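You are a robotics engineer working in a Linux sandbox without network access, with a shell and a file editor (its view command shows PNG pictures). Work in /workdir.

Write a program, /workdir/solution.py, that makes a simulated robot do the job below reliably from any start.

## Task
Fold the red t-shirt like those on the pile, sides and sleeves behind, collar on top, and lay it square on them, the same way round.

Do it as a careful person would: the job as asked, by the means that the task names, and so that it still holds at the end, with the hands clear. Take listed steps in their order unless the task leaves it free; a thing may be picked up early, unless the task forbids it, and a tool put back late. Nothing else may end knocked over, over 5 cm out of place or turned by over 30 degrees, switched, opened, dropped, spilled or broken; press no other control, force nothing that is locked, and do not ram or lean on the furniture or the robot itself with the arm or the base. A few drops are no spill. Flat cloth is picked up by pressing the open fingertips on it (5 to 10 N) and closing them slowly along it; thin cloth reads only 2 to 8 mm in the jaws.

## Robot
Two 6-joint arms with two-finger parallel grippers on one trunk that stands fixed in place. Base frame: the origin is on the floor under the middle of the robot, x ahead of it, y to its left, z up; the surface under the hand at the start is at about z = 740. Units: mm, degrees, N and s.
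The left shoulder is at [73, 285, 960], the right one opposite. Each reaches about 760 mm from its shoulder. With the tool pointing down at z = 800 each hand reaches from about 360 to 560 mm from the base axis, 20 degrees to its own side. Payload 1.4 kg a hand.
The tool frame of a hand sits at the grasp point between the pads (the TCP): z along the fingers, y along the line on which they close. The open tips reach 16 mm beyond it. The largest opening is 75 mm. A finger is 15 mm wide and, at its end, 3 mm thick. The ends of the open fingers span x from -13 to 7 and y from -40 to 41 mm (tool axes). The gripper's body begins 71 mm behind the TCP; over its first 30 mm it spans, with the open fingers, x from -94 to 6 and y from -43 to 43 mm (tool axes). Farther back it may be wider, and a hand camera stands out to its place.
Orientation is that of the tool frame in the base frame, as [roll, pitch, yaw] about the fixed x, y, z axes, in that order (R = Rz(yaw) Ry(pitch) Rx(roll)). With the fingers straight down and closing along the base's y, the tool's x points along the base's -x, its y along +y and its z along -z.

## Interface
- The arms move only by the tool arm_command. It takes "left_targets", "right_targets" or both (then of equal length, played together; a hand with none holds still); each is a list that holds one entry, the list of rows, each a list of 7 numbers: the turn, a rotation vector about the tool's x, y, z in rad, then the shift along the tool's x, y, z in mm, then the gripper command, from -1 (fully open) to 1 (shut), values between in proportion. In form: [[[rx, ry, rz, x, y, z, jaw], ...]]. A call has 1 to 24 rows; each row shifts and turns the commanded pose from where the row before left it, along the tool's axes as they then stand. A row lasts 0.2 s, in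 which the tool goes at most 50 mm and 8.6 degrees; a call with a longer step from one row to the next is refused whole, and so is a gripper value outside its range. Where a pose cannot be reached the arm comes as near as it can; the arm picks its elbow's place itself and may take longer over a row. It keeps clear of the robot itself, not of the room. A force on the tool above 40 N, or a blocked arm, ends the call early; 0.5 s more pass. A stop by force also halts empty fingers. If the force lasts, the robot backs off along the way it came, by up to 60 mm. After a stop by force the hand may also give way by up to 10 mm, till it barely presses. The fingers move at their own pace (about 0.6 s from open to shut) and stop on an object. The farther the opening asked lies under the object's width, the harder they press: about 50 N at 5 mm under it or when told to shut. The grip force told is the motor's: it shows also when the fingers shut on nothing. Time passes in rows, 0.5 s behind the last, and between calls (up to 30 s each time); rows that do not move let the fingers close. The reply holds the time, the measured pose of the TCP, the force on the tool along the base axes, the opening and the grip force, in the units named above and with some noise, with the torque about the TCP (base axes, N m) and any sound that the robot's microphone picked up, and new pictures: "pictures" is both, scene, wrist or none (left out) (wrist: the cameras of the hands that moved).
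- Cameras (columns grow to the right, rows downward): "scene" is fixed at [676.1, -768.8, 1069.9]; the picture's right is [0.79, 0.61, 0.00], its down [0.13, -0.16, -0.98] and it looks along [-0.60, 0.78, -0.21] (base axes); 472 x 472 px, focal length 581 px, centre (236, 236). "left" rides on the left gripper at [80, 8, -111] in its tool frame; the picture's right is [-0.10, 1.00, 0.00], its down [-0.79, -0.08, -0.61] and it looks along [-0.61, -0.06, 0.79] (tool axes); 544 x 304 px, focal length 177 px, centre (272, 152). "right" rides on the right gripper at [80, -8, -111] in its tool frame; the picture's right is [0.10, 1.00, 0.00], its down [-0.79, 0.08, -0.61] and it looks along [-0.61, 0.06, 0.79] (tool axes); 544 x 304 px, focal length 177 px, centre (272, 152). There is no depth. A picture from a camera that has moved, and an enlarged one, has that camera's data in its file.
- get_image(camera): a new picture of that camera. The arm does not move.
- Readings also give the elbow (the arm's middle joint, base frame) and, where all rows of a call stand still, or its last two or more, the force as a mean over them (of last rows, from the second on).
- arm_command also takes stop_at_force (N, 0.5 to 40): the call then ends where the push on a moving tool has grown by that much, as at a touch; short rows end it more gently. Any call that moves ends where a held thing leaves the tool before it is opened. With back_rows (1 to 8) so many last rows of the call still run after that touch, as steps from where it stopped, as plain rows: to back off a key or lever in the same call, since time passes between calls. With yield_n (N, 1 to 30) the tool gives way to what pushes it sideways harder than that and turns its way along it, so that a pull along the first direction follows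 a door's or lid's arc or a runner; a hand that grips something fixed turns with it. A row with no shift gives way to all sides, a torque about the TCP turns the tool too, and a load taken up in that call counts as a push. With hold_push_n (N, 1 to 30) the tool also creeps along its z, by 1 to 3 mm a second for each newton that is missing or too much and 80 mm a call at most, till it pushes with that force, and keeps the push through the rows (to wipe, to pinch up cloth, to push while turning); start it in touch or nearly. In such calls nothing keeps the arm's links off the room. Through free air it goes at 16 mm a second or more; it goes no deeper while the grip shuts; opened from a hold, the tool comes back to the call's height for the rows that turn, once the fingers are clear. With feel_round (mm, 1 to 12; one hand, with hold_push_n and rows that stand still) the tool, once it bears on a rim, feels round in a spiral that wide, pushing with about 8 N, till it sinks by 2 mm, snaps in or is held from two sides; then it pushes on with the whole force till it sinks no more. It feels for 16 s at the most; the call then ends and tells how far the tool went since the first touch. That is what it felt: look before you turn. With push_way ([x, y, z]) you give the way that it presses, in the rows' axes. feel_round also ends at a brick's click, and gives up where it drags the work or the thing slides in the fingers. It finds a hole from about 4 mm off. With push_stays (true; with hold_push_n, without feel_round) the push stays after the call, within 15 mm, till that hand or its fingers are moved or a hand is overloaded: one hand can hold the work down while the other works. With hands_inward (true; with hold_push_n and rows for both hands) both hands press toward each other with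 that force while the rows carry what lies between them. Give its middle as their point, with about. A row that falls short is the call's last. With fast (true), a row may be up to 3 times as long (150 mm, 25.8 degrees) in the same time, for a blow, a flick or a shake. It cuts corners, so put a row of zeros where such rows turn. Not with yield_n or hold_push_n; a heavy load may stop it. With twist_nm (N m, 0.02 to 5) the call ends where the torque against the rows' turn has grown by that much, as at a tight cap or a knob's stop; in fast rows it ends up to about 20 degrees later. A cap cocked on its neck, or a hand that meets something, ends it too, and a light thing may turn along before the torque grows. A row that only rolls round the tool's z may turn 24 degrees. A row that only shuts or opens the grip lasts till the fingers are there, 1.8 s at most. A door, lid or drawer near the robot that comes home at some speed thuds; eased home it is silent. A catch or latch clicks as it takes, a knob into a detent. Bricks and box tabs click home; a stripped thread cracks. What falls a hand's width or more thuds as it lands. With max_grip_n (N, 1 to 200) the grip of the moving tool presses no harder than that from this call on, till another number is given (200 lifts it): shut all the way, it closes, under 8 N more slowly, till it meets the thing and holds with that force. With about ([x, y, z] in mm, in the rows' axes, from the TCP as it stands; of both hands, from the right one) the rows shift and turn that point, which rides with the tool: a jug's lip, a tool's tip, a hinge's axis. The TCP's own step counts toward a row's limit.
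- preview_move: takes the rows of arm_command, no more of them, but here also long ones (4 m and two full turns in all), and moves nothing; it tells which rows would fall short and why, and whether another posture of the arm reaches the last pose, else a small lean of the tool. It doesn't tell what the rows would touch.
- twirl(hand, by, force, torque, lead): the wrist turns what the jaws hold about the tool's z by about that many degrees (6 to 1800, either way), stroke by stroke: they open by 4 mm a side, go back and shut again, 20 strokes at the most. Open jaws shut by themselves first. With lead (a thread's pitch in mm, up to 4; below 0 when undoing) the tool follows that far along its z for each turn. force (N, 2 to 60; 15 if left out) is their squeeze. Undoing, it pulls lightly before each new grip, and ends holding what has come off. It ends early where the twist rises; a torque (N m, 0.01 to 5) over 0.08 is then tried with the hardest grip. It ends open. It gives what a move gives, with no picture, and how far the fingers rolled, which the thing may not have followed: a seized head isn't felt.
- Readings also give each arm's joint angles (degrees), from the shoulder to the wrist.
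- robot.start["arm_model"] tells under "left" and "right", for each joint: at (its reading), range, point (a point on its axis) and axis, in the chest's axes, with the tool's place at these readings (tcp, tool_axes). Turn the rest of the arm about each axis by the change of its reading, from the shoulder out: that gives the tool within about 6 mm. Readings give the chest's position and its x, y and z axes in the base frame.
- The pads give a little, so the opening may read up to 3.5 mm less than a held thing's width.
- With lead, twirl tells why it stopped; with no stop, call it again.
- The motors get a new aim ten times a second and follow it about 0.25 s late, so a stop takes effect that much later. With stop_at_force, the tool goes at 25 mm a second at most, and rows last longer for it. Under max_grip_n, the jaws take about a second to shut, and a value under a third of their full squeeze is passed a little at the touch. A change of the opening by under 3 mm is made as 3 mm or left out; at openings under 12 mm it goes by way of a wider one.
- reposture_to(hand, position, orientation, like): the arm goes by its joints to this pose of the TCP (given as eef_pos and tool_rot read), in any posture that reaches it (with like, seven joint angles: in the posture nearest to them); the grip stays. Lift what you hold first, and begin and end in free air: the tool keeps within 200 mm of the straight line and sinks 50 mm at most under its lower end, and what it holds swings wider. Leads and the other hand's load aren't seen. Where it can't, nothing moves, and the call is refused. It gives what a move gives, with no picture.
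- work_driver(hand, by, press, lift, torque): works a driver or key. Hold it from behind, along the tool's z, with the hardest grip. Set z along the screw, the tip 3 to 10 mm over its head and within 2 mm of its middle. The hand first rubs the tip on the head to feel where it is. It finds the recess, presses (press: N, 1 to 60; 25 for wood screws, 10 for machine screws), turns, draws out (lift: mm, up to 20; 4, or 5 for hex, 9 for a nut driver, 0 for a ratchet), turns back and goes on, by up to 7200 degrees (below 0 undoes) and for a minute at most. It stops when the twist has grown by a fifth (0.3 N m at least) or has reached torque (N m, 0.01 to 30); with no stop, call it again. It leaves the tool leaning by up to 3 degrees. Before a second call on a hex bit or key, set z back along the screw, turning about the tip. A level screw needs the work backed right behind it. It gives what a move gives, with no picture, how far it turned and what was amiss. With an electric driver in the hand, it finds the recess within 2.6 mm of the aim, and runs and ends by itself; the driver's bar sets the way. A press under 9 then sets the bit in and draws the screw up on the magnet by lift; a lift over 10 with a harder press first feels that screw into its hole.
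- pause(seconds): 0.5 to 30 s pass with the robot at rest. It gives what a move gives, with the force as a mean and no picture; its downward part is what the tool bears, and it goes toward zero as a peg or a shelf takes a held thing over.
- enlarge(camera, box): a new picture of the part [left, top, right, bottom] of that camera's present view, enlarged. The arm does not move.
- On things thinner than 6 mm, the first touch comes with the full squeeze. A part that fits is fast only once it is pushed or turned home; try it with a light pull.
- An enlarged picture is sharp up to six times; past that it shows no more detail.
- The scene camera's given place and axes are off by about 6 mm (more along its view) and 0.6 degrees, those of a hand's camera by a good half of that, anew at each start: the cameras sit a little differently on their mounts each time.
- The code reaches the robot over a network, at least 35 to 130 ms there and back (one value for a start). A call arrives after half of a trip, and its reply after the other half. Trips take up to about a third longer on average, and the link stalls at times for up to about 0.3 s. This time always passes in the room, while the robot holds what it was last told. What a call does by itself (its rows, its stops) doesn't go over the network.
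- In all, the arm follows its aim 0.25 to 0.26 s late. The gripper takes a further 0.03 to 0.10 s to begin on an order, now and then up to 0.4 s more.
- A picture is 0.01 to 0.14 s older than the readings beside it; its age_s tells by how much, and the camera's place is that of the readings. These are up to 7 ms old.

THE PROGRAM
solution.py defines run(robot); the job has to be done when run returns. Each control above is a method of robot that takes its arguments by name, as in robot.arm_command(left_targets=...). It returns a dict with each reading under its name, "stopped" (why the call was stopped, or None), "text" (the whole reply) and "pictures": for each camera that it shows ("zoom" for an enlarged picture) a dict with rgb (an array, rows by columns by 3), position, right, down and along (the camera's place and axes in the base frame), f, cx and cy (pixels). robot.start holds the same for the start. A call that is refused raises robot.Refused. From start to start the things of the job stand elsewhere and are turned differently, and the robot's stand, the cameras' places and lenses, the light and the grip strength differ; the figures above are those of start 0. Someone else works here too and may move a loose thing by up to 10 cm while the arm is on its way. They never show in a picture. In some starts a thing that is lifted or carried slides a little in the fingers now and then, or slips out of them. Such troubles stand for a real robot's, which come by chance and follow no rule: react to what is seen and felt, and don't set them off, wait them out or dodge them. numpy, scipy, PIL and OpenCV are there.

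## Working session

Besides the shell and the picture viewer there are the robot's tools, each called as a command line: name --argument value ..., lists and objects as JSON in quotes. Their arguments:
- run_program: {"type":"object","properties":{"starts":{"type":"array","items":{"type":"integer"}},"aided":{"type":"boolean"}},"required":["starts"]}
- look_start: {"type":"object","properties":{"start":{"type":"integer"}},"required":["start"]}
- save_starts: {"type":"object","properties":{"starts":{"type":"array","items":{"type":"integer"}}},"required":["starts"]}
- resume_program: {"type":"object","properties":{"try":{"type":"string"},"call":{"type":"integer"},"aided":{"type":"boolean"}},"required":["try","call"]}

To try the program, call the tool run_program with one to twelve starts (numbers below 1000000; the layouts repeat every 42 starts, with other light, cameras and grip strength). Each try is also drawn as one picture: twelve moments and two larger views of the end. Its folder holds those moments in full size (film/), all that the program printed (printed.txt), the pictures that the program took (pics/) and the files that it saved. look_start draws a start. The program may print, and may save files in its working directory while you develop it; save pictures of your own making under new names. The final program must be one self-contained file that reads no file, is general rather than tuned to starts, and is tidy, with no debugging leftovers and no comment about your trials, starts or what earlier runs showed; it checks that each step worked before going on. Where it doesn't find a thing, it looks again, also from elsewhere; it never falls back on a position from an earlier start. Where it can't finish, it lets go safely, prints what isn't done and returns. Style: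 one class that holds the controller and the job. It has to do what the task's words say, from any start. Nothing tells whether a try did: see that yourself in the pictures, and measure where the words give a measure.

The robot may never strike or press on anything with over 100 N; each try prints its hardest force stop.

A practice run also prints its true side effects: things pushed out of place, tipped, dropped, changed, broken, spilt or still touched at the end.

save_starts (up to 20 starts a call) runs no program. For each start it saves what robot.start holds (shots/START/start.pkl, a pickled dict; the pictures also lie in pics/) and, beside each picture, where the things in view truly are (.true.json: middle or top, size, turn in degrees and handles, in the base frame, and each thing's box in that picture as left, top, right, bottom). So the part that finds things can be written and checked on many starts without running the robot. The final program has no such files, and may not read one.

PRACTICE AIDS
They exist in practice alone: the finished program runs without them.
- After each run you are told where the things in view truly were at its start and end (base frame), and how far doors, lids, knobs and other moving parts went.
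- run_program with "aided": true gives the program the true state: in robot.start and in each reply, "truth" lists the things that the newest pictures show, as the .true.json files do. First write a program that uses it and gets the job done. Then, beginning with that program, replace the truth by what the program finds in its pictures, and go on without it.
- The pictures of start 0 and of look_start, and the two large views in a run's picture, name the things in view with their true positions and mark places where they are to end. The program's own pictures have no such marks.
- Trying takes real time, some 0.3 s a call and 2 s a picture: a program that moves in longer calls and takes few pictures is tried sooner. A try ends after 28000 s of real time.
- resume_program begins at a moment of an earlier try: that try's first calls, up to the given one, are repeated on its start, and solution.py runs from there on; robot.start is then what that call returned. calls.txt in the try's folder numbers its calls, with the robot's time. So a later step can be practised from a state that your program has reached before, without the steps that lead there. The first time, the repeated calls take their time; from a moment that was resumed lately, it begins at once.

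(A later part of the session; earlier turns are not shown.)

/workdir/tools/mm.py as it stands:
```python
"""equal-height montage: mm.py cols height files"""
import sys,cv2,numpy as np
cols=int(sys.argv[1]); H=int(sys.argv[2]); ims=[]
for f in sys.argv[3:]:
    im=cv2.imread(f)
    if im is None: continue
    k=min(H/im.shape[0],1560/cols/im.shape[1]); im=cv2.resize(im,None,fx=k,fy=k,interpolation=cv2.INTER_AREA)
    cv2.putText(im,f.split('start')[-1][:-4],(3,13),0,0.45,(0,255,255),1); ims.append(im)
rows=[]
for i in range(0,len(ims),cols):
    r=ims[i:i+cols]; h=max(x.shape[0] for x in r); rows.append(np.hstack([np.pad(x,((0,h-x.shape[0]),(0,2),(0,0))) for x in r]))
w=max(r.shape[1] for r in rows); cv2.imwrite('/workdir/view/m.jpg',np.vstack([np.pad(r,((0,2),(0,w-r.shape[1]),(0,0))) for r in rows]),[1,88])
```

View /workdir/view/a.jpg

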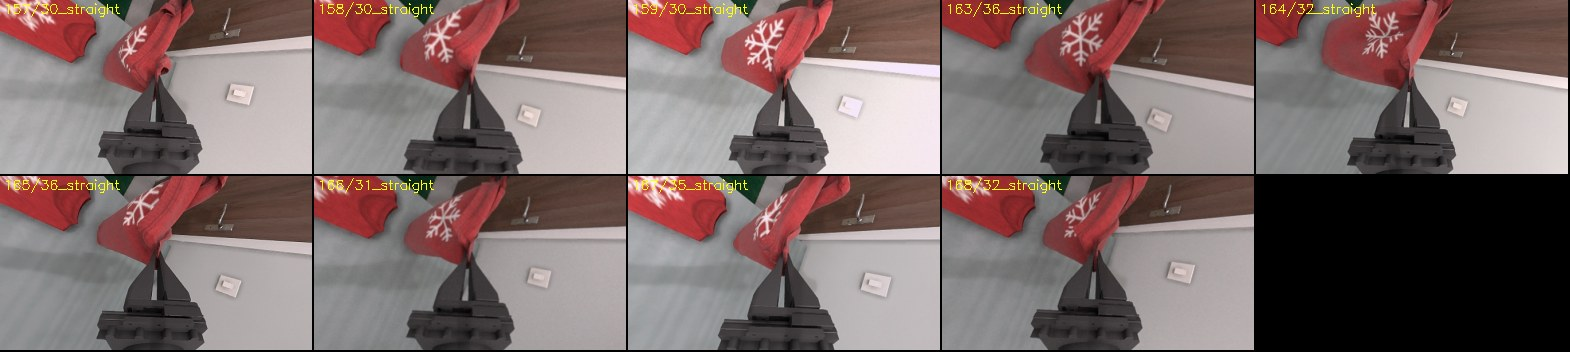

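View /workdir/view/b.jpg

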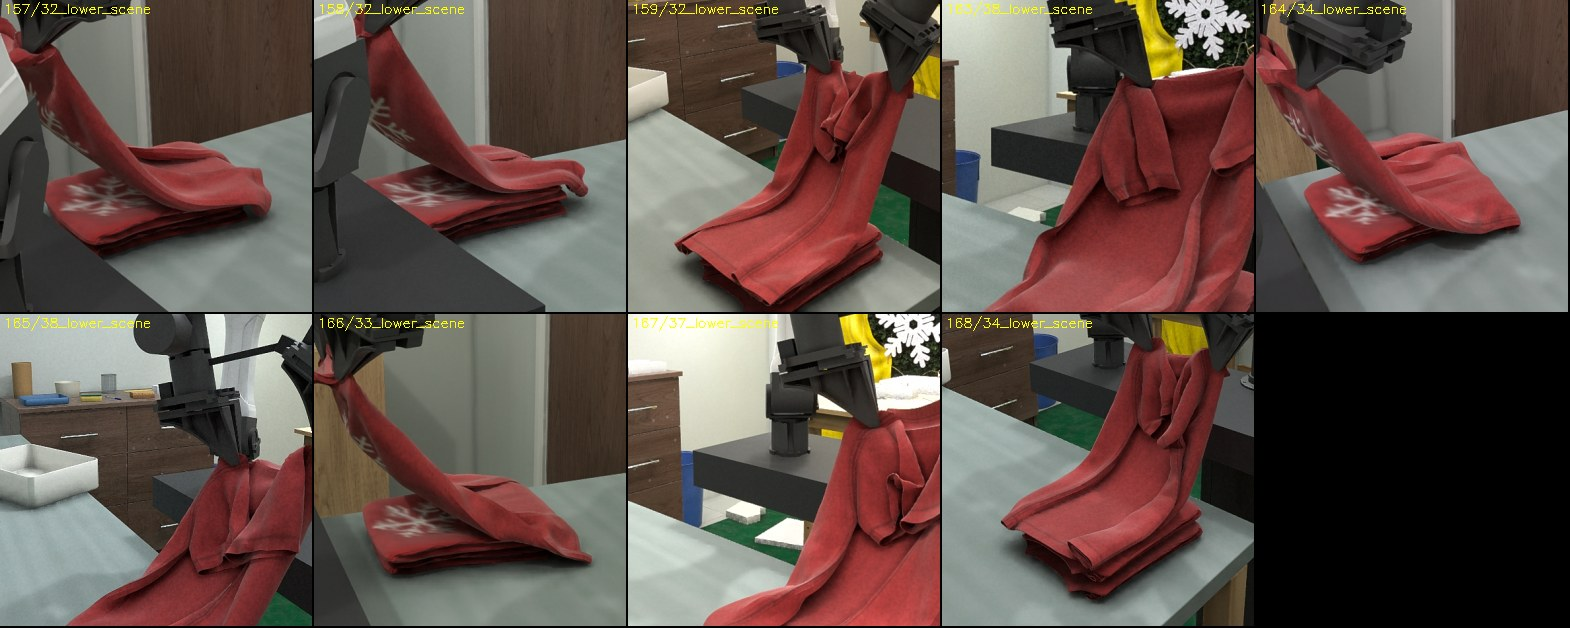

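```bash
cd /workdir; cat dev/exp18.py; ls runs | awk -F_ '{print $1}' | uniq -c | tail -8; ls runs | grep ^018; nproc; free -g | head -2
```

```text
import sys; sys.path.insert(0,'/workdir/dev')
from lab import *
SHAKE={1:((62,70),(72,20),(52,16)),2:((55,70),(85,20),(45,16)),3:((62,66),(60,18))}
#     shake sleeve hemhalf half  final hem_at second grip   open stroke
PLAN={145:(1,0,80,92,'E',20,(62,0,62),50,25),146:(2,1,86,92,'E',12,(62,0,62),30,50),147:(3,1,80,95,'E',20,(62,8,68),50,0),
      148:(1,1,86,95,'E',28,(62,8,72),50,25),149:(2,0,80,92,'E',12,(62,-8,60),60,0),150:(3,1,80,92,'E',20,(66,-4,66),30,50),
      151:(1,1,80,95,'E',12,(66,4,56),50,25),152:(2,0,86,95,'E',20,(62,0,62),60,0),153:(3,1,86,92,'E',5,(62,0,50),40,25),
      154:(1,1,80,95,'Z',0,0,0,0),155:(2,1,86,92,'Z',0,0,0,0),156:(3,0,80,95,'Z',0,0,0,0)}
AXIS=vec(.4,.92)
def cuff(patch,neck,side):
    u,v=np.meshgrid(np.arange(20.,250),np.arange(165.,280)); m=sample(patch,neck,u,side*v)>.5; P=np.c_[u[m],v[m]]
    if len(P)<600: return None
    d=P@AXIS; e=np.percentile(d,97); q=P[(d>e-30)&(d<e-8)].mean(0); return q+(e-17-q@AXIS)*AXIS
class Exp(Lab):
    def job(s):
        s.plan=PLAN[s.no]; s.say(s.plan); s.SH,s.SL,s.HH,core.STRIP_HALF,s.FIN,s.HEM_AT,s.G2,s.OP,s.ST=s.plan; core.GRIP_ACROSS,core.GRIP_FROM,core.GRIP_TO=66.,8.,60.
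        cr=core.crossing
        def crossing(e,d):
            t=cr(e,d); c=s.corners()[0]
            if np.linalg.norm(t-c)>45 and not s.dry: s.say('WRONG TIP',(t-c).round()); return c+8*UP
            return t
        core.crossing=crossing
        s.pile=s.find_pile(s.calibrate()+vec(50,0,0)); s.rest('left'); home=s.find_basket(BASKET_ZONE); basket=s.move_basket(home,ASIDE)
        s.take_from_basket(basket); s.catch_low_tip(); neck,patch=s.flatten(s.spread())
        for side in (-1,1):
            s.fold_hem(neck,side,s.HH)
            if s.SL: s.fold_side(neck,side,*cuff(patch,neck,side))
            else: s.tag='sleeve'; Lab.fold_side(s,neck,side,*sleeve_spot(patch,neck,side))
        neck=s.draw_near(s.find_strip(neck,420))
        if s.FIN=='E': s.transfer(*s.halve(neck))
        else: s.lay_on_pile(neck)
        s.inspect(); s.pat(); s.inspect()
    def hover_check(s,b): pass
    def find_strip(s,near,length):
        patch,_=s.survey(near,(-30,420),(-130,150)); neck,m=core.fit_edge(patch,top_edge(66,66),near); r,l=side_edges(patch,neck,[40,60,80,360,375]); mid=(l-r)/2
        s.hem=spot(neck,400,mid[3:].mean(),TABLE); return Place(spot(neck,0,mid[:3].mean(),TABLE),neck.angle)
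    def shake_out(s,neck,goal):
        s.take_top(neck,132.,37.,83.)
        s.carry((neck,105,TABLE+130,0),(goal,200,TABLE+400,3),step=36)
        s.carry((goal,420,TABLE+372,4),gently=True); w=SHAKE[s.SH]
        s.carry((goal,414,TABLE+322,4),(goal,218,TABLE+172,4),(goal,w[0][0]+5,TABLE+w[0][1],4),step=33)
        s.carry(*[(goal,u+5,TABLE+z,4) for u,z in w[1:]],step=18)
        s.let_go({h:-20*heading(goal.angle) for h in SIDE},36.,10)
    def flatten(s,neck):
        patch,up=s.survey(neck,(-30,220),(-220,220)); neck,m=core.fit_edge(patch,top_edge(110,238),neck); goal=s.place_for_shirt(256,20,268)
        if m>1.1: raise Setback('shoulders')
        for i in range(2):
            s.shake_out(neck,goal); patch,_=s.survey(goal,(-30,420),(-230,230)); neck,m=core.fit_edge(patch,body_outline(),goal); k=core.fit_edge(patch,top_edge(66,66),neck,15,6)[1]; s.say('collar %.2f'%k)
            if m<1.5 and k<.5 or i: return neck,patch
            neck=Place(spot(goal,12,-3,TABLE),goal.angle-2)
    def fold_side(s,neck,side,u,v):
        inward=-side*heading(neck.angle+90); yaw=neck.angle+side*18; axes=turn(heading(yaw),side*42)@tool(yaw,0)
        s.pinch_firmly({'right':s.squarely('right',spot(neck,u,side*v,TABLE+6),neck.angle-side*23)},inward,38.)
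        root=v-17; goal=spot(neck,u-14,side*(2*core.STRIP_HALF-root+18),TABLE+23+3*side)
        s.turn_over(goal,axes,.7*(root-core.STRIP_HALF))
        short=np.clip(2*(s.fold_edge(neck,side)-core.STRIP_HALF),0,60); s.travel({'right':[(goal+short*inward,axes)]},25)
        s.let_go({'right':35*inward},30.,12)
    def halve(s,neck):
        s.tag='halve'; edge=s.place_for_shirt(0,0,115).middle[1]; mid=vec(338,min(edge,-280),TABLE); Q=Place(mid,np.clip(angle_of(s.hem-mid),-8,14)); s.say('Q',Q.middle,'%.0f'%Q.angle,s.local(Q,neck.middle),'%.0f'%neck.angle)
        s.take_top(neck,66.,8.,60.); back=-120
        s.carry((neck,45,TABLE+100,0),(Q,back,TABLE+235,0),step=25)
        for i in range(3):
            C=np.array(s.local(Q,s.corners())); hem=76 if s.dry else C[:2,0].mean(); s.say('hem',back,C.tolist(),s.local(Q,np.array([s.pose(h)[0] for h in SIDE])))
            if not s.dry and i==0: s.snap('left'); s.snap('right')
            if hem<88 or back<-150: break
            back=max(back-(hem-76),-155); s.carry((Q,back,TABLE+235,0),step=20)
        e=hem+s.HEM_AT-34
        s.carry((Q,e-170,TABLE+195,0),(Q,e-85,TABLE+135,0),(Q,e-12,TABLE+52,2),(Q,e,TABLE+28,3),step=25); s.say('laid',e,s.local(Q,s.corners()))
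        if not s.dry: s.snap('left'); s.snap('right')
        s.let_go({h:56*heading(Q.angle) for h in SIDE},30.,0)
        s.tag='packet'; near=Place(spot(Q,e+34,0,TABLE),Q.angle+180); patch,_=s.survey(near,(-40,240),(-120,120))
        if s.dry: return Place(near.middle,Q.angle),215
        N,m=core.fit_edge(patch,top_edge(66,66),near,30,12); r,l=side_edges(patch,N,[30,60,100,140,170]); u=np.arange(0,280.); L=np.median([(sample(patch,N,u,v+0*u)>.5).sum() for v in(-30,0,30)])+13
        s.say('size',r,l,L,'top',s.things['shirt']['top_z']); s.scene(area(Q.middle,150,150,760))
        if m>.8: N=near
        return Place(spot(N,0,(l-r)[:2].mean()/2,TABLE),N.angle-180),np.clip(L,200,235)
    def transfer(s,P,L):
        s.tag='lift'; v,a,b=s.G2; pile=s.pile; top=pile.middle[2]; g=(a+b)/2; e=L/2-13-g; s.N=P
        s.take_top(P,v,-a,-b)
        s.carry((P,-75,TABLE+115,0),(P,-150,TABLE+265,2),step=30); s.scene(np.r_[area(P.middle,150,130,740),area(P.middle,150,130,1000)])
        s.carry((pile,-98,top+235,2),gently=True)
        s.carry((pile,-98,top+172,2),(pile,-25,top+125,2),(pile,e+6,top+62,2),(pile,e,top+24,2),step=25)
        s.let_go({h:s.ST*heading(pile.angle) for h in SIDE},float(s.OP),4 if s.ST else 20)
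    def pat(s):
        s.tag='pat'; pile=s.pile; s.jaw['right']=70.; z=pile.middle[2]; way=[]
        for u,v in((20,0),(-35,0),(-88,-25),(-88,25)):
            way+=[(spot(pile,u,v,z+h),tool(pile.angle,0)) for h in(75,14,75)]
        s.swing({'right':s.solve('right',way[0][0]+50*UP,way[0][1])}); s.travel({'right':way},30)
run=quiet(Exp)
     12 015
     12 016
     12 017
     12 018
      1 019
      1 020
      1 021
     12 022
018_start145
018_start146
018_start147
018_start148
018_start149
018_start150
018_start151
018_start152
018_start153
018_start154
018_start155
018_start156
2
               total        used        free      shared  buff/cache   available
Mem:               3           0           3           0           0           3
```

```bash
cd /workdir; python3 tools/ch.py 5 0.56 $(for s in 145 146 147 148 149 150 151 152 153; do ls runs/018_start$s/*_packet.pkl 2>/dev/null| tail -1; done); cp view/m.jpg view/a.jpg; python3 tools/mm.py 5 260 $(for s in 145 146 147 148 149 150 151 152 153; do ls runs/018_start$s/*_lift_scene.png 2>/dev/null| tail -1; done) $(for s in 145 146 147 148 149 150 151 152 153; do ls runs/018_start$s/*_end_scene.png 2>/dev/null| tail -1; done); cp view/m.jpg view/b.jpg; for s in 145 146 147 148 149 150 151 152 153; do echo == $s; grep -E "lift|size|end box" runs/018_start$s/log.txt | cut -c1-160; done
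```

```text
== 145
290 packet size [58. 52. 64. 71. 77.] [101. 129. 175. 150. 135.] 225.0 top 782.0
304 lift pinch l [-31, 62, 24] slide [ 4. -5. -8.] r 628 t 8.9 6.6 35.2
317 lift pinch r [-29, -62, 20] slide [ -4.  -3. -13.] r 393 t 13.4 5.9 56.1
324 lift [[-98, 64, 237], [-101, -64, 235]] [[-81, -6, 206], [-30, -42, 153], [-82, 26, 179], [-113, -6, 168], [-73, 17, 226]] [6.3, 5.6]
327 lift [[70, 63, 26], [70, -61, 27]] [[23, -1, 4], [26, -39, 4], [3, 6, 7], [4, 11, 4], [92, 19, 14]] [6.3, 5.6]
344 end box [[-86, 81, 11], [-93, -66, 22], [95, -60, 4], [92, 95, 17]] 833.0 [0, 1, -8]
362 end box [[-89, 81, 8], [-99, -65, 18], [95, -60, 3], [94, 95, 18]] 828.0 [0, 1, -8]
== 146
285 packet size [56. 64. 75. 85. 89.] [ 78. 122. 117. 111. 102.] 216.0 top 790.0
301 lift pinch l [-31, 61, 23] slide [-7. -2. -4.] r 635 t 9.0 5.0 52.2
315 lift pinch r [-32, -62, 21] slide [ -3.  -3. -14.] r 380 t 13.4 2.9 23.9
321 lift [[-99, 62, 236], [-101, -65, 237]] [[-27, -18, 14], [-87, -86, 236], [-117, 44, 96], [-77, 46, 122], [-74, 21, 240]] [5.0, 2.9]
324 lift [[67, 60, 29], [66, -61, 26]] [[-8, -31, 4], [81, -81, 23], [-57, 59, 42], [-32, 52, 4], [80, 17, 39]] [5.0, 2.9]
340 end box [[-80, 94, 12], [-58, -97, 12], [68, -97, -2], [131, 65, 8]] 844.0 [4, 4, -8]
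362 end box [[-60, -98, 7], [55, -104, -10], [129, 70, 8], [-82, 94, 7]] 829.0 [4, 4, -8]
== 147
324 packet size [ 82. 124. 119. 106. 102.] [ 82.  93. 102. 101. 101.] 246.0 top 795.0
  stopped lift stopped in row 9 (left hand): the arm was blocked (arm near the other arm); the commanded pose is now the meas
== 148
== 149
321 packet size [64. 56. 55. 56. 59.] [111. 120. 127. 132. 136.] 227.0 top 787.0
341 lift pinch l [-27, 61, 25] slide [-3. -0. -1.] r 648 t 14.2 4.3 52.3
349 lift pinch r [-26, -62, 22] slide [ -6.   0. -13.] r 371 t 8.6 8.6 52.3
356 lift [[-98, 63, 240], [-96, -66, 234]] [[-117, 44, 155], [-105, -48, 244], [-121, 40, 187], [-126, 27, 126], [-72, 5, 218]] [4.3, 8.6]
359 lift [[74, 67, 27], [75, -61, 27]] [[-11, 46, 25], [68, -43, 40], [17, 48, 24], [-40, 29, 33], [101, 11, 11]] [4.3, 8.6]
377 end box [[-99, 73, 23], [-60, -111, 26], [116, -53, 21], [65, 100, 14]] 828.0 [3, 3, -8]
398 end box [[-108, 58, 13], [-60, -111, 25], [117, -53, 21], [80, 93, 16]] 826.0 [3, 3, -8]
== 150
367 packet size [ 85.  91.  97. 104. 104.] [ 94. 105.  93.  86.  81.] 206.0 top 799.0
389 lift pinch l [-29, 64, 26] slide [ 1. -7. -9.] r 635 t 13.4 8.4 26.3
393 lift pinch r [-31, -67, 21] slide [ -3.  -1. -14.] r 352 t 4.5 8.4 36.0
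400 lift [[-99, 68, 236], [-98, -70, 236]] [[-60, -51, 40], [-94, -81, 247], [-101, 35, 176], [-89, 69, 220], [-103, 5, 267]] [8.4, 8.0]
403 lift [[60, 67, 28], [62, -67, 27]] [[-42, -45, 4], [68, -78, 38], [39, 31, 4], [69, 72, 14], [56, 5, 57]] [8.4, 8.0]
423 end box [[-89, -46, 4], [139, -77, -10], [143, 91, 18], [-54, 112, 6]] 825.0 [-2, 3, -8]
445 end box [[-89, -46, 4], [138, -76, -13], [143, 91, 17], [-54, 113, 7]] 824.0 [-2, 3, -8]
== 151
325 packet size [67. 64. 67. 77. 86.] [ 80. 121. 119. 117. 114.] 225.0 top 794.0
336 lift pinch l [-29, 64, 26] slide [-1. -3. -8.] r 625 t 5.3 5.1 47.4
345 lift pinch r [-27, -66, 22] slide [  2.   1. -15.] r 327 t 8.8 8.1 22.8
351 lift [[-97, 65, 236], [-99, -69, 232]] [[-64, -102, 0], [-87, -84, 249], [-87, 40, 175], [-55, 82, 119], [-81, 20, 262]] [4.8, 7.8]
354 lift [[71, 69, 28], [73, -63, 29]] [[-59, -95, -8], [87, -81, 46], [9, 17, 10], [14, 95, -12], [91, 26, 55]] [4.5, 7.8]
368 end box [[-59, 74, 16], [-80, -98, -3], [108, -90, 21], [123, 79, 17]] 838.0 [3, -1, -8]
388 end box [[-59, 74, 15], [-80, -98, -3], [109, -92, 16], [123, 79, 17]] 835.0 [3, -1, -8]
== 152
314 packet size [64. 68. 73. 81. 92.] [102. 113. 120. 108. 104.] 226.0 top 784.0
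326 lift pinch l [-30, 60, 25] slide [ -2.  -3. -10.] r 636 t 6.6 5.2 49.8
330 lift pinch r [-29, -62, 20] slide [ -2.  -2. -15.] r 386 t 4.4 6.7 29.4
336 lift [[-97, 64, 236], [-100, -65, 237]] [[-82, -107, -14], [-169, -120, -22], [-110, 6, 150], [-60, 20, 145], [-94, 12, 255]] [5.2, 6.7]
340 lift [[67, 64, 28], [70, -60, 27]] [[-62, -110, 25], [-169, -116, -17], [2, 4, 4], [19, 37, 3], [76, 14, 48]] [5.2, 6.7]
354 end box [[-176, -44, -8], [-162, -127, -36], [104, -60, 16], [99, 92, 33]] 837.0 [1, 3, -8]
371 end box [[-177, -43, -11], [-162, -127, -37], [104, -61, 16], [102, 91, 33]] 837.0 [1, 3, -8]
== 153
364 packet size [113. 113. 107. 103.  98.] [ 74.  82.  92.  99. 104.] 210.0 top 806.0
373 lift pinch l [-25, 62, 23] slide [  3.  -3. -10.] r 603 t 4.6 3.2 51.9
382 lift pinch r [-24, -62, 21] slide [ -2.  -1. -12.] r 334 t 9.3 8.7 10.4
388 lift [[-98, 63, 234], [-98, -65, 234]] [[-71, 15, 193], [-18, 51, 10], [-98, -22, 205], [-67, 1, 13], [-76, -51, 250]] [3.2, 8.1]
392 lift [[67, 63, 28], [66, -61, 26]] [[75, 10, 4], [-10, 50, 4], [55, -17, 10], [-62, 2, 4], [87, -46, 42]] [3.2, 8.1]
406 end box [[-113, -18, 19], [103, -105, -7], [140, -67, 1], [-56, 109, -5]] 851.0 [3, 2, -8]
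428 end box [[-114, -19, 16], [89, -109, -4], [140, -67, 1], [-48, 112, -13]] 838.0 [3, 2, -8]
```

View /workdir/view/a.jpg

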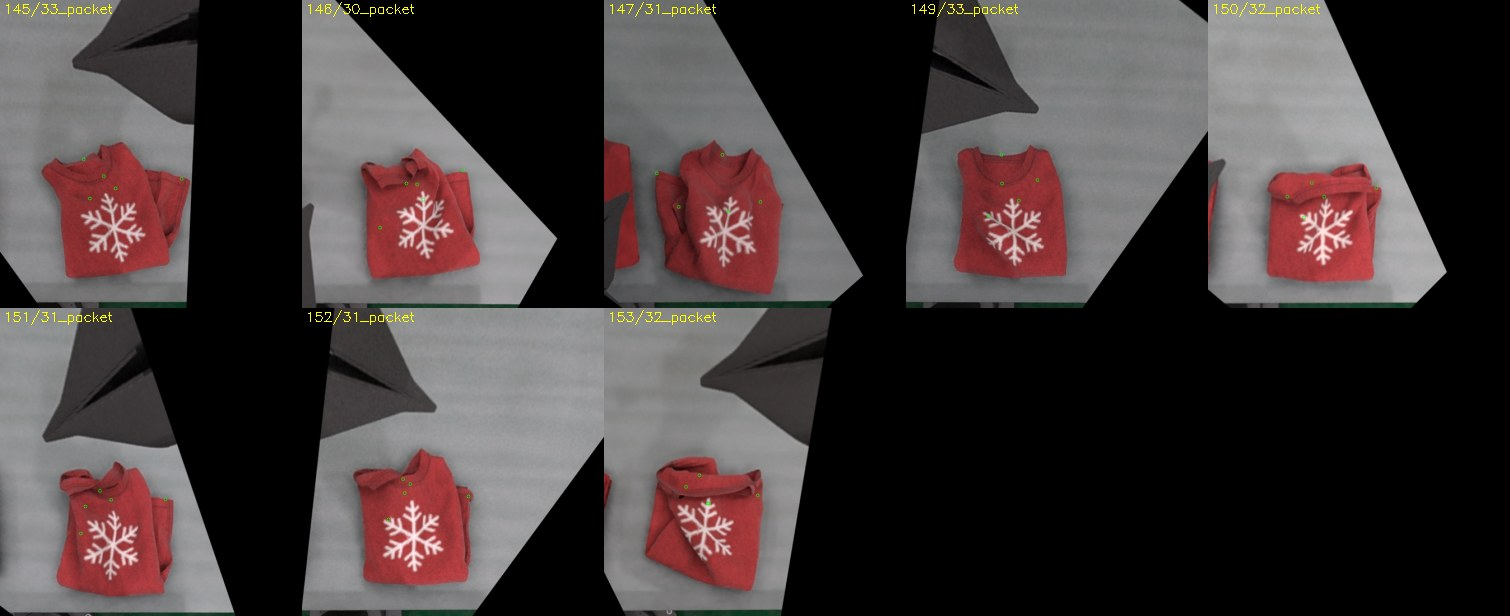

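View /workdir/view/b.jpg

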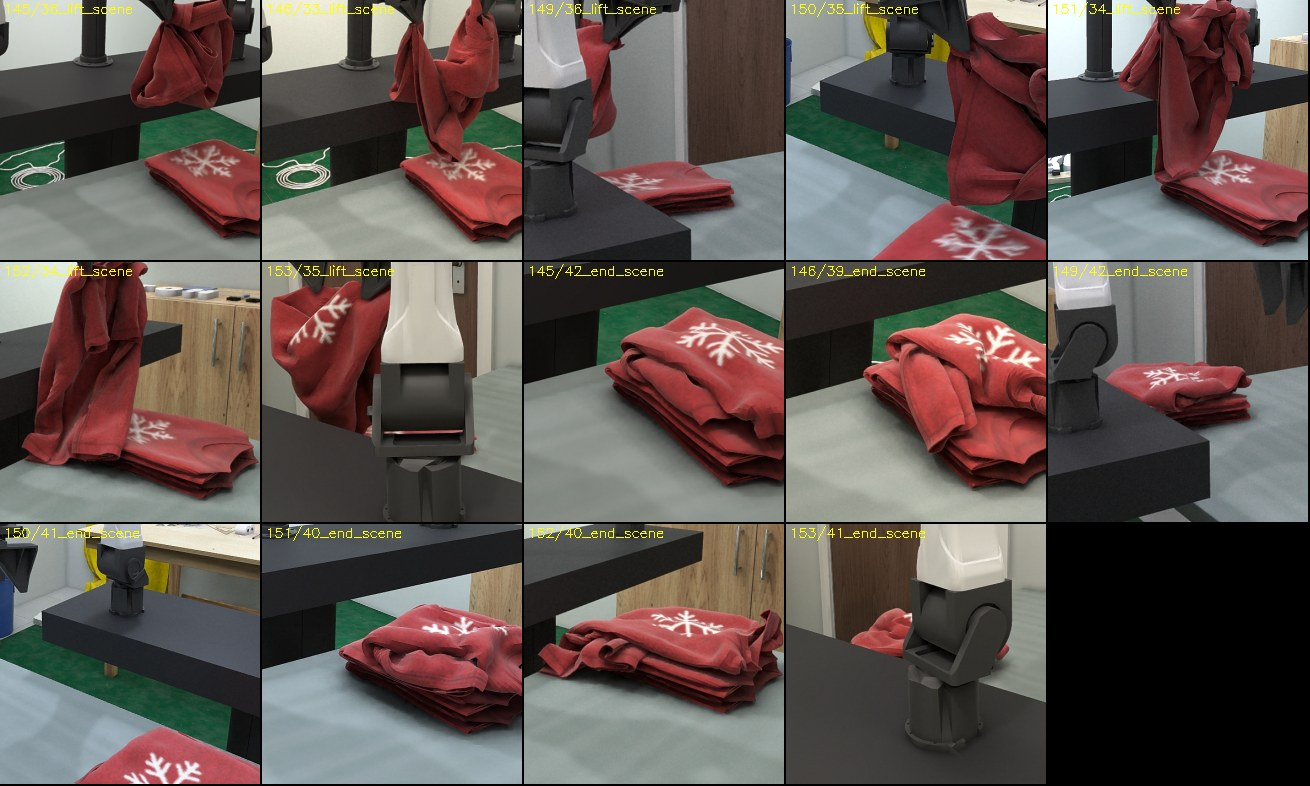

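```bash
cd /workdir/runs; for d in 015_* 016_* 017_* 018_start15[4-6]; do echo "== $d"; grep -E "^[0-9]+ (lift|final|lay_on|z|pile|place|Z)[a-z_]* \[\[" $d/log.txt | tail -4 | cut -c1-190; done | head -120; grep -n "def lay_on_pile" -A16 ../dev/core18.py
```

```text
== 015_start108
== 015_start109
== 015_start110
== 015_start111
== 015_start112
== 015_start113
== 015_start114
== 015_start115
== 015_start116
== 015_start117
== 015_start118
== 015_start119
== 016_start120
== 016_start121
== 016_start122
== 016_start123
== 016_start124
== 016_start125
== 016_start127
== 016_start128
== 016_start129
== 016_start130
== 016_start131
== 016_start132
== 017_start133
463 lift [[-26, 67, 406], [-30, -65, 402]] [[53, 37, 44], [13, -54, 35], [0, 18, 316], [10, 2, 349], [-61, 1, 389]] [3.5, 3.9]
465 lift [[-137, 66, 209], [-133, -60, 214]] [[45, 46, 7], [17, -53, 6], [-102, 24, 120], [-90, 3, 147], [-168, 2, 192]] [3.5, 3.7]
468 lift [[48, 66, 35], [43, -70, 32]] [[53, 43, 6], [22, -53, 4], [-18, 23, 27], [17, 12, 5], [22, 0, 44]] [3.5, 3.7]
== 017_start134
359 lift [[-28, 55, 397], [-26, -61, 399]] [[14, 82, 95], [10, -21, 57], [1, -24, 340], [30, -11, 357], [-50, -8, 362]] [2.8, 6.2]
361 lift [[-137, 59, 204], [-138, -54, 202]] [[-24, 92, -10], [5, -26, 10], [-104, -17, 138], [-78, -4, 157], [-159, 0, 169]] [2.8, 5.9]
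363 lift [[41, 61, 36], [37, -60, 33]] [[-24, 96, -13], [4, -31, 4], [19, -21, 10], [66, 0, 9], [-4, 1, 31]] [2.8, 5.9]
== 017_start135
336 lift [[-25, 50, 394], [-29, -50, 397]] [[56, 51, 42], [29, -43, 51], [-12, 12, 324], [20, 3, 355], [-69, 3, 372]] [3.4, 4.6]
339 lift [[-136, 51, 200], [-135, -44, 200]] [[54, 33, 4], [25, -37, 4], [-115, 13, 122], [-89, -1, 156], [-179, 7, 175]] [3.4, 4.2]
341 lift [[32, 50, 33], [31, -56, 34]] [[55, 35, 4], [30, -37, 7], [-12, 1, 33], [17, 4, 3], [-2, -3, 50]] [3.4, 4.2]
== 017_start136
286 lift [[-26, 59, 397], [-27, -59, 399]] [[27, 70, 56], [1, -13, 45], [3, 9, 352], [36, 1, 376], [-52, 4, 370]] [4.9, 4.2]
288 lift [[-133, 60, 203], [-136, -54, 204]] [[18, 75, 4], [4, -5, 4], [-103, 15, 150], [-79, -16, 167], [-161, 11, 173]] [4.9, 4.2]
291 lift [[37, 57, 36], [36, -60, 33]] [[22, 73, 4], [5, -10, 4], [15, 5, 17], [49, -10, 3], [6, 5, 47]] [4.9, 4.2]
== 017_start137
272 lift [[-28, 65, 406], [-33, -67, 406]] [[55, 78, 59], [29, 11, 53], [7, 27, 375], [41, 5, 361], [-53, 2, 385]] [4.3, 4.1]
274 lift [[-133, 66, 212], [-130, -64, 210]] [[49, 49, 13], [27, -11, 11], [-98, 33, 172], [-62, 8, 158], [-157, 4, 192]] [4.3, 4.1]
276 lift [[42, 66, 37], [43, -69, 32]] [[50, 49, 8], [34, -6, 6], [35, 47, 15], [38, 39, 6], [19, 3, 36]] [4.3, 4.1]
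== 017_start138
== 017_start139
584 lift [[-26, 50, 394], [-25, -51, 391]] [[36, 52, 55], [32, -2, 62], [20, 10, 382], [-1, 78, 370], [-46, 5, 358]] [4.0, 5.2]
586 lift [[-134, 50, 198], [-135, -43, 199]] [[37, 59, 4], [28, -16, 11], [-89, 9, 177], [-101, 63, 163], [-161, 9, 166]] [4.0, 5.2]
589 lift [[34, 49, 37], [32, -53, 35]] [[39, 60, 4], [39, -22, 5], [47, -4, 3], [35, 57, 12], [3, 7, 44]] [4.0, 5.2]
== 017_start140
== 017_start141
307 lift [[-26, 66, 405], [-26, -68, 405]] [[79, 33, 56], [12, -2, 42], [12, 39, 351], [19, -23, 358], [-53, 6, 388]] [4.3, 3.2]
309 lift [[-135, 66, 209], [-137, -63, 211]] [[55, 25, 9], [12, -6, 32], [-97, 41, 146], [-87, -19, 151], [-159, 10, 190]] [4.3, 3.2]
312 lift [[46, 65, 36], [44, -70, 33]] [[56, 22, 7], [18, -4, 10], [9, 23, 21], [25, -29, 10], [23, 9, 42]] [4.3, 3.2]
== 017_start142
== 017_start143
== 017_start144
482 lift [[-26, 56, 398], [-26, -62, 402]] [[23, 40, 87], [-9, 1, 75], [-16, 0, 396], [14, 12, 393], [-55, -19, 358]] [4.2, 4.2]
484 lift [[-132, 58, 202], [-136, -51, 202]] [[17, 49, 11], [-2, 10, 9], [-122, 7, 187], [-91, 17, 189], [-169, -10, 163]] [4.2, 4.2]
487 lift [[40, 60, 35], [34, -62, 32]] [[29, 53, 4], [1, 11, 5], [54, 1, 28], [72, 28, 14], [-9, -17, 45]] [4.2, 4.2]
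== 018_start154
299 lift [[-28, 66, 404], [-27, -69, 407]] [[0, 18, 55], [39, -14, 40], [0, -34, 327], [18, 2, 366], [-65, -10, 395]] [4.4, 3.4]
302 lift [[-133, 68, 211], [-135, -61, 211]] [[6, 51, 17], [22, -26, 13], [-102, -33, 121], [-90, -4, 161], [-166, -3, 190]] [4.4, 3.2]
304 lift [[45, 67, 33], [44, -70, 33]] [[18, 52, 7], [17, -29, 4], [14, -39, 18], [36, 7, 3], [12, -7, 40]] [4.5, 3.4]
== 018_start155
== 018_start156
301 lift [[-28, 66, 407], [-31, -67, 407]] [[27, 1, 53], [10, -71, 44], [13, 9, 343], [-10, 44, 355], [-62, 12, 396]] [3.6, 3.4]
303 lift [[-135, 65, 211], [-132, -63, 211]] [[19, -5, 7], [13, -71, 12], [-93, 5, 127], [-117, 45, 146], [-166, 13, 203]] [3.6, 3.4]
306 lift [[48, 65, 35], [45, -68, 33]] [[30, -7, 7], [19, -80, 4], [18, -6, 17], [19, 48, 19], [24, 13, 48]] [3.6, 3.4]
925:    def lay_on_pile(self, neck):
926-        """Hang the strip over the pile, lay its lower half toward the robot and its upper half back over that."""
927-        pile, top = self.pile, self.pile.middle[2]
928-        drop, end = LENGTH + 7 - GRIP_TO, PILE_HALF[0] - 7 - GRIP_TO
929-        self.take_top(neck, GRIP_ACROSS, GRIP_FROM, GRIP_TO)
930-        self.carry((neck, 85, TABLE + 130, 0), (neck._replace(angle=neck.angle - 6), 100, TABLE + drop + 86, 0), step=36)
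931-        self.carry((pile, -28, top + drop + 48, 0), gently=True)
932-        self.carry((pile, -38, top + drop - 8, 0), (pile, -138, top + drop - 148, 0), step=30)
933-        self.carry((pile, -42, top + drop - 228, 0), (pile, end, top + 32, 3), step=30)
934-        self.let_go({hand: (GRIP_TO + 8) * heading(pile.angle) for hand in SIDE}, 30.0, 0)
935-
936-    def inspect(self):
937-        """Look whether the shirt lies square on the pile."""
938-        self.rest("right")
939-        view = self.look("left", area(self.pile.middle, 160, 150, PILE_TOP + 10))
940-        self.rest("left")
941-        return view
```

```bash
cd /workdir/runs; for s in 157 159 163 164 165 166 168; do echo "== $s"; grep -E " (lift|straight) " 022_start$s/trace.txt | awk -F'|' '{split($1,a," "); print a[2],a[3],a[4], $2}' | sed -n '1,200p' | awk '/lift/{l=$0;p=q;q=l} /straight/{if(!n++){print p; print q}; if(n<4)print}' | cut -c1-200; done; grep -E " (upper|end) " 022_start157/trace.txt | cut -c1-330 | head -8; grep -E " (hem) " 022_start162/trace.txt | cut -c1-200; tail -12 022_start162/log.txt | cut -c1-400
```

```text
== 157
arm lift 275.7  [[603.0, -186.0, 758.0], [615.0, -406.0, 749.0], [323.0, -356.0, 780.0], [314.0, -298.0, 758.0]] [240.0, -346.0, 745.0] 0.54 
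arm lift 279.2  [[463.0, -338.0, 805.0], [461.0, -415.0, 838.0], [440.0, -332.0, 1128.0], [370.0, -251.0, 1097.0]] [354.0, -339.0, 1144.0] 0.13 
arm straight 282.5  [[599.0, -19.0, 810.0], [539.0, -56.0, 814.0], [547.0, -79.0, 1123.0], [509.0, 69.0, 1120.0]] [485.0, -30.0, 1149.0] 0.12 
arm straight 283.8  [[624.0, -16.0, 762.0], [569.0, -55.0, 765.0], [566.0, -77.0, 1071.0], [532.0, 65.0, 1069.0]] [506.0, -29.0, 1100.0] 0.12 
pau straight 285.4  [[618.0, -15.0, 760.0], [559.0, -54.0, 765.0], [567.0, -78.0, 1071.0], [533.0, 66.0, 1069.0]] [506.0, -29.0, 1100.0] 0.11 
== 159
arm lift 284.4  [[602.0, -224.0, 750.0], [609.0, -387.0, 759.0], [286.0, -358.0, 766.0], [281.0, -294.0, 769.0]] [230.0, -323.0, 758.0] 0.5 
arm lift 287.7  [[451.0, -303.0, 814.0], [407.0, -457.0, 821.0], [426.0, -356.0, 1128.0], [440.0, -344.0, 1134.0]] [339.0, -347.0, 1139.0] 0.12 
arm straight 291.1  [[594.0, 60.0, 830.0], [557.0, -43.0, 811.0], [558.0, -14.0, 1146.0], [570.0, 0.0, 1136.0]] [479.0, -15.0, 1155.0] 0.11 
arm straight 292.3  [[628.0, 54.0, 783.0], [587.0, -35.0, 764.0], [581.0, -14.0, 1095.0], [591.0, -2.0, 1085.0]] [503.0, -12.0, 1108.0] 0.11 
pau straight 293.9  [[612.0, 58.0, 780.0], [575.0, -45.0, 761.0], [581.0, -15.0, 1094.0], [591.0, -2.0, 1084.0]] [503.0, -12.0, 1108.0] 0.11 
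== 163
arm lift 268.9  [[562.0, -141.0, 742.0], [655.0, -367.0, 755.0], [333.0, -326.0, 754.0], [315.0, -309.0, 782.0]] [254.0, -354.0, 758.0] 0.54 
arm lift 272.6  [[445.0, -295.0, 807.0], [435.0, -451.0, 834.0], [452.0, -386.0, 1099.0], [411.0, -249.0, 1096.0]] [367.0, -350.0, 1147.0] 0.13 
arm straight 276.3  [[555.0, 109.0, 812.0], [577.0, -81.0, 808.0], [567.0, 0.0, 1089.0], [514.0, 132.0, 1120.0]] [488.0, 6.0, 1156.0] 0.14 
arm straight 277.5  [[591.0, 113.0, 770.0], [604.0, -77.0, 762.0], [586.0, 7.0, 1042.0], [537.0, 135.0, 1076.0]] [509.0, 12.0, 1112.0] 0.13 
pau straight 279.1  [[588.0, 115.0, 770.0], [595.0, -74.0, 760.0], [585.0, 7.0, 1042.0], [538.0, 135.0, 1076.0]] [509.0, 12.0, 1112.0] 0.13 
== 164
arm lift 315.5  [[631.0, -258.0, 750.0], [637.0, -356.0, 743.0], [331.0, -373.0, 757.0], [333.0, -267.0, 772.0]] [247.0, -314.0, 753.0] 0.47 
arm lift 318.8  [[451.0, -244.0, 802.0], [385.0, -459.0, 803.0], [432.0, -352.0, 1075.0], [440.0, -345.0, 1106.0]] [359.0, -321.0, 1163.0] 0.13 
arm straight 322.2  [[558.0, 93.0, 811.0], [553.0, -90.0, 787.0], [538.0, -1.0, 1074.0], [544.0, -3.0, 1102.0]] [472.0, 3.0, 1179.0] 0.11 
arm straight 323.6  [[590.0, 86.0, 763.0], [575.0, -91.0, 742.0], [562.0, 0.0, 1027.0], [565.0, -3.0, 1054.0]] [495.0, 8.0, 1133.0] 0.1 
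pau straight 325.2  [[576.0, 93.0, 762.0], [575.0, -91.0, 742.0], [560.0, 1.0, 1026.0], [564.0, -3.0, 1054.0]] [495.0, 8.0, 1133.0] 0.1 
== 165
arm lift 281.5  [[565.0, -146.0, 742.0], [606.0, -425.0, 751.0], [278.0, -360.0, 775.0], [309.0, -317.0, 772.0]] [213.0, -338.0, 755.0] 0.56 
arm lift 284.9  [[439.0, -360.0, 823.0], [422.0, -485.0, 837.0], [436.0, -363.0, 1114.0], [394.0, -251.0, 1102.0]] [330.0, -351.0, 1142.0] 0.14 
arm straight 288.3  [[542.0, -14.0, 822.0], [562.0, -89.0, 809.0], [546.0, 7.0, 1114.0], [533.0, 84.0, 1111.0]] [463.0, -6.0, 1157.0] 0.12 
arm straight 289.6  [[566.0, -14.0, 775.0], [594.0, -85.0, 764.0], [568.0, 9.0, 1068.0], [556.0, 85.0, 1064.0]] [484.0, -3.0, 1113.0] 0.12 
pau straight 291.1  [[553.0, -15.0, 774.0], [582.0, -89.0, 762.0], [566.0, 10.0, 1067.0], [555.0, 84.0, 1063.0]] [484.0, -3.0, 1113.0] 0.11 
== 166
arm lift 302.9  [[620.0, -213.0, 771.0], [650.0, -306.0, 752.0], [357.0, -288.0, 760.0], [360.0, -298.0, 774.0]] [256.0, -307.0, 756.0] 0.45 
arm lift 306.4  [[435.0, -318.0, 791.0], [475.0, -411.0, 813.0], [423.0, -305.0, 1082.0], [440.0, -253.0, 1099.0]] [364.0, -303.0, 1147.0] 0.1 
arm straight 309.6  [[543.0, 21.0, 799.0], [576.0, -69.0, 790.0], [528.0, 7.0, 1089.0], [565.0, 43.0, 1108.0]] [483.0, 4.0, 1151.0] 0.09 
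arm straight 311.0  [[581.0, 31.0, 753.0], [597.0, -74.0, 747.0], [547.0, 6.0, 1043.0], [588.0, 36.0, 1059.0]] [503.0, 5.0, 1106.0] 0.1 
pau straight 312.5  [[570.0, 30.0, 752.0], [595.0, -73.0, 747.0], [545.0, 7.0, 1043.0], [588.0, 33.0, 1059.0]] [503.0, 5.0, 1106.0] 0.1 
== 168
arm lift 269.8  [[541.0, -113.0, 742.0], [618.0, -411.0, 753.0], [313.0, -312.0, 752.0], [321.0, -362.0, 773.0]] [236.0, -333.0, 749.0] 0.55 
arm lift 273.1  [[398.0, -261.0, 804.0], [444.0, -431.0, 829.0], [402.0, -328.0, 1111.0], [425.0, -318.0, 1094.0]] [346.0, -338.0, 1141.0] 0.12 
arm straight 276.6  [[539.0, 92.0, 821.0], [567.0, -59.0, 810.0], [535.0, -8.0, 1128.0], [560.0, 9.0, 1099.0]] [490.0, -19.0, 1145.0] 0.11 
arm straight 278.0  [[586.0, 84.0, 783.0], [593.0, -41.0, 763.0], [557.0, -2.0, 1087.0], [576.0, 16.0, 1057.0]] [512.0, -14.0, 1103.0] 0.11 
pau straight 279.5  [[584.0, 69.0, 782.0], [584.0, -44.0, 761.0], [556.0, -2.0, 1087.0], [571.0, 15.0, 1055.0]] [512.0, -14.0, 1103.0] 0.1 
171 arm upper 305.8 3324 L [404, 46, 809] [1.4, -0.2, 0.7] 3.2 39.5 R [393, -89, 812] [-0.3, 0.8, 1.5] 3.5 39.3 | [[492.0, 10.0, 771.0], [479.0, -85.0, 780.0], [394.0, -69.0, 787.0], [394.0, 78.0, 778.0]] [370.0, -18.0, 815.0] 0.28 
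172 arm upper 306.8 3352 L [403, 48, 807] [-0.4, 0.0, -0.5] 30.2 0.1 R [392, -91, 812] [-1.0, -0.7, 0.7] 29.6 0.1 | [[493.0, 9.0, 772.0], [479.0, -85.0, 780.0], [394.0, -68.0, 788.0], [394.0, 78.0, 778.0]] [361.0, -18.0, 814.0] 0.28 
173 arm upper 308.8 3406 L [509, 42, 873] [-1.2, 0.6, -0.8] 30.2 0.4 R [496, -100, 878] [-1.9, -0.4, -0.5] 29.6 0.1 | [[492.0, 9.0, 769.0], [479.0, -85.0, 781.0], [394.0, -68.0, 790.0], [444.0, 81.0, 765.0]] [491.0, -35.0, 812.0] 0.27 
174 arm end 311.2 3459 L [509, 42, 873] [-1.2, 0.4, 0.1] 30.2 0.4 R [303, -367, 960] [0.5, 0.1, 0.7] 29.6 0.1 | [[492.0, 9.0, 769.0], [479.0, -85.0, 781.0], [394.0, -68.0, 790.0], [444.0, 81.0, 765.0]] [491.0, -35.0, 812.0] 0.27 
175 arm end 315.4 3552 L [363, -26, 1113] [2.1, -0.8, 0.9] 1.0 51.1 R [303, -367, 960] [-0.3, 0.1, 0.3] 29.6 0.0 | [[492.0, 10.0, 757.0], [479.0, -85.0, 779.0], [405.0, -68.0, 792.0], [349.0, 10.0, 1000.0]] [412.0, -9.0, 1009.0] 0.18 
176 pau end 317.0 3570 L [362, -27, 1113] [-0.4, 0.2, -1.0] 1.0 50.8 R [303, -367, 960] [0.4, -0.2, -0.3] 29.6 0.0 | [[492.0, 10.0, 757.0], [479.0, -85.0, 779.0], [405.0, -68.0, 792.0], [348.0, 9.0, 1000.0]] [407.0, -7.0, 1007.0] 0.18 
177 get end 317.0 3572 L [362, -27, 1113] [-0.4, 0.2, -1.0] 1.0 50.8 R [303, -367, 960] [0.4, -0.2, -0.3] 29.6 0.0 | [[492.0, 10.0, 757.0], [479.0, -85.0, 779.0], [405.0, -68.0, 792.0], [348.0, 9.0, 1000.0]] [408.0, -7.0, 1007.0] 0.18 
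178 enl end 317.0 3573 L [362, -27, 1113] [-0.4, 0.2, -1.0] 1.0 50.8 R [303, -367, 960] [0.4, -0.2, -0.3] 29.6 0.0 | [[492.0, 10.0, 757.0], [479.0, -85.0, 779.0], [405.0, -68.0, 792.0], [348.0, 9.0, 1000.0]] [408.0, -7.0, 1008.0] 0.18 
109 arm hem 202.1 1649 L [379, 72, 1001] [0.2, -0.1, 0.4] 0.0 39.4 R [619, -372, 806] [0.9, 0.1, 0.7] 45.6 0.0 | [[613.0, -94.0, 742.0], [689.0, -393.0, 748.0], [403.0, -535.0, 744.0], [308.0, -167.0,
110 arm hem 203.1 1650 L [379, 72, 1001] [0.0, -0.4, -0.2] 0.0 39.3 R [624, -378, 761] [-1.8, -0.2, -0.3] 45.6 0.0 | [[613.0, -94.0, 742.0], [689.0, -393.0, 748.0], [403.0, -535.0, 744.0], [308.0, -16
111 arm hem 204.0 1655 L [379, 72, 1001] [0.7, -0.5, 0.2] 0.0 39.8 R [622, -379, 759] [1.2, -0.2, 0.4] 45.6 0.2 | [[613.0, -94.0, 742.0], [689.0, -393.0, 748.0], [403.0, -535.0, 744.0], [308.0, -167.0
112 arm hem 208.4 1723 L [379, 72, 1001] [0.4, 0.1, 0.5] 0.0 39.4 R [617, -381, 748] [-1.5, 0.6, 5.2] 2.7 49.7 | [[627.0, -109.0, 742.0], [682.0, -403.0, 744.0], [402.0, -540.0, 743.0], [316.0, -167.0
113 arm hem 209.2 1743 L [379, 72, 1001] [1.0, -0.6, -0.2] 0.0 39.6 R [608, -378, 746] [-1.9, 0.2, -0.7] 2.7 50.3 | [[628.0, -110.0, 742.0], [685.0, -403.0, 745.0], [403.0, -541.0, 743.0], [317.0, -16
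  File "/workdir/dev/core.py", line 667, in pinch
    self.travel({hand: [(self.pose(hand)[0] - 22 * way + 12 * UP, self.pose(hand)[1])] for hand, way in ways.items()})
    ~~~~~~~~~~~^^^^^^^^^^^^^^^^^^^^^^^^^^^^^^^^^^^^^^^^^^^^^^^^^^^^^^^^^^^^^^^^^^^^^^^^^^^^^^^^^^^^^^^^^^^^^^^^^^^^^^^
  File "/workdir/dev/core.py", line 462, in travel
    self.follow(tracks, step, gently)
    ~~~~~~~~~~~^^^^^^^^^^^^^^^^^^^^^^
  File "/workdir/dev/lab.py", line 61, in follow
    try: super().follow(*a,**k)
         ~~~~~~~~~~~~~~^^^^^^^^
  File "/workdir/dev/core.py", line 446, in follow
    raise Setback(f"the {hand} hand falls short of its aim")
core.Setback: the right hand falls short of its aim
```

```bash
cd /workdir/dev; grep -n "def fold_side" -A50 core17.py | head -90; cat exp17.py | cut -c1-260; grep -n "def sleeve_spot" -A12 core17.py; grep -n "STRIP_HALF.*=" core17.py core18.py
```

```text
870:    def fold_side(self, neck, side, u, v):
871-        """Turn a side over onto the back by its sleeve, pinched at u, v, and smooth the sleeve out."""
872-        inward, axes = -side * heading(neck.angle + 90), tool(neck.angle, 0)
873-        self.pinch_firmly({"right": self.squarely("right", spot(neck, u, side * v, TABLE + 6), neck.angle)}, inward)
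874-        root = v - 23
875-        goal = spot(neck, u + SLEEVE_SHIFT, side * (2 * STRIP_HALF - root + 18), TABLE + 23 + 3 * side)
876-        self.turn_over(goal, axes, 0.7 * (root - STRIP_HALF))
877-        short = np.clip(2 * (self.fold_edge(neck, side) - STRIP_HALF), 0, 60)
878-        self.travel({"right": [(goal + short * inward, axes)]}, 25)
879-        self.let_go({"right": SLEEVE_STROKE * inward}, 32.0, 2)
880-
881-    def fold_edge(self, neck, side):
882-        """How far from the middle line the fold lies that the right hand is making."""
883-        rgb, seen = chart(self.snap("right"), TABLE + 8)
884-        v = np.arange(50.0, 200)
885-        bare = sample(seen & ~is_red(rgb), neck, np.arange(60.0, 111, 5)[:, None], side * v) > 0.5
886-        bare = np.minimum(bare[:, :-6], bare[:, 6:])
887-        return np.median(v[bare.argmax(1)])
888-
889-    def fold_hem(self, neck, side, half):
890-        inward = -side * heading(neck.angle + 90)
891-        self.pinch_firmly({"right": self.squarely("right", spot(neck, 345, side * 124, TABLE + 6), neck.angle)}, inward)
892-        self.turn_over(spot(neck, 345, side * (2 * half - 101), TABLE + 18), self.pose("right")[1], 22)
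893-        self.let_go({"right": 40 * inward}, 30.0, 0)
894-
895-    def find_strip(self, near, length):
896-        """Place of the folded strip's neck, midway between its sides."""
897-        patch, _ = self.survey(near, (-30, length), (-130, 150))
898-        neck, misfit = fit_edge(patch, top_edge(66, 66), near)
899-        right, left = side_edges(patch, neck, np.arange(40, 181, 20))
900-        if misfit > 1.2 or not 145 < np.median(right + left) < 225 or max(right + left) > 250:
901-            raise Setback("the sides are not folded in properly")
902-        return Place(spot(neck, 0, (left - right)[:3].mean() / 2, TABLE), neck.angle)
903-
904-    def draw_near(self, neck):
905-        """Drag the collar end of the strip well into the left arm's reach; gives its new place."""
906-        tip = spot(neck, 40, 62, TABLE + 8)
907-        toward = level(foot("left") - tip, 0)
908-        distance = np.linalg.norm(toward) - 600
909-        if distance < 20:
910-            return neck
911-        shift, twist = distance * unit(toward), -distance / 5
912-        self.pinch_firmly({"right": self.squarely("right", tip, neck.angle - 90)}, heading(neck.angle))
913-        self.travel({"right": [(level(tip + shift, TABLE + 14), turn(UP, twist) @ self.pose("right")[1])]}, 20)
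914-        self.let_go({"right": -20 * heading(neck.angle + twist)}, 40.0)
915-        return self.find_strip(Place(neck.middle + shift, neck.angle + twist), 220)
916-
917-    def lay_on_pile(self, neck):
918-        """Hang the strip over the pile, lay its lower half toward the robot and its upper half back over that."""
919-        pile, top = self.pile, self.pile.middle[2]
920-        drop, end = LENGTH + 7 - GRIP_TO, PILE_HALF[0] - 7 - GRIP_TO
import sys; sys.path.insert(0,'/workdir/dev')
from lab import *
A,B,C=(66.,8.,60.),(58.,14.,68.),(50.,22.,72.)
#      grip half shift stroke hem
PLAN={133:(A,88,-8,55,0),134:(B,88,-8,55,0),135:(C,88,-8,55,0),136:(B,88,-8,14,0),137:(A,88,-20,55,0),138:(B,88,-20,55,0),
      139:(C,88,-20,55,0),140:(B,88,-8,55,1),141:(A,85,-8,55,1),142:(B,84,-14,55,0),143:(C,92,-14,14,0),144:(B,92,-20,70,0)}
class Exp(Lab):
    def job(s):
        (core.GRIP_ACROSS,core.GRIP_FROM,core.GRIP_TO),core.STRIP_HALF,core.SLEEVE_SHIFT,core.SLEEVE_STROKE,core.HEM=PLAN[s.no]; s.say(PLAN[s.no]); s.work()
run=quiet(Exp)
332:def sleeve_spot(patch, neck, side):
333-    """Where to pinch the sleeve on this side, so far along and out from the neck; None if it is not spread out."""
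334-    u, v = np.arange(20.0, 250), np.arange(BODY_HALF - 20, 280)
335-    covered = sample(patch, neck, u[:, None], side * v) > 0.5
336-    wide = np.flatnonzero(covered.sum(0) > 28)
337-    if not len(wide) or v[wide[-1]] < BODY_HALF + 25:
338-        return None
339-    out = min(wide[-1] - 24, 194 - int(v[0]))
340-    return u[covered[:, out + 10:out + 20].any(1)].mean(), v[out]
341-
342-
343-def side_edges(patch, neck, u):
344-    """How far the shirt reaches to the right and to the left of its middle line, so far from the neck."""
core17.py:39:STRIP_HALF, GRIP_ACROSS, GRIP_FROM, GRIP_TO = 88.0, 58.0, 14.0, 68.0
core18.py:40:STRIP_HALF, GRIP_ACROSS, GRIP_FROM, GRIP_TO = 88.0, 58.0, 14.0, 68.0
```

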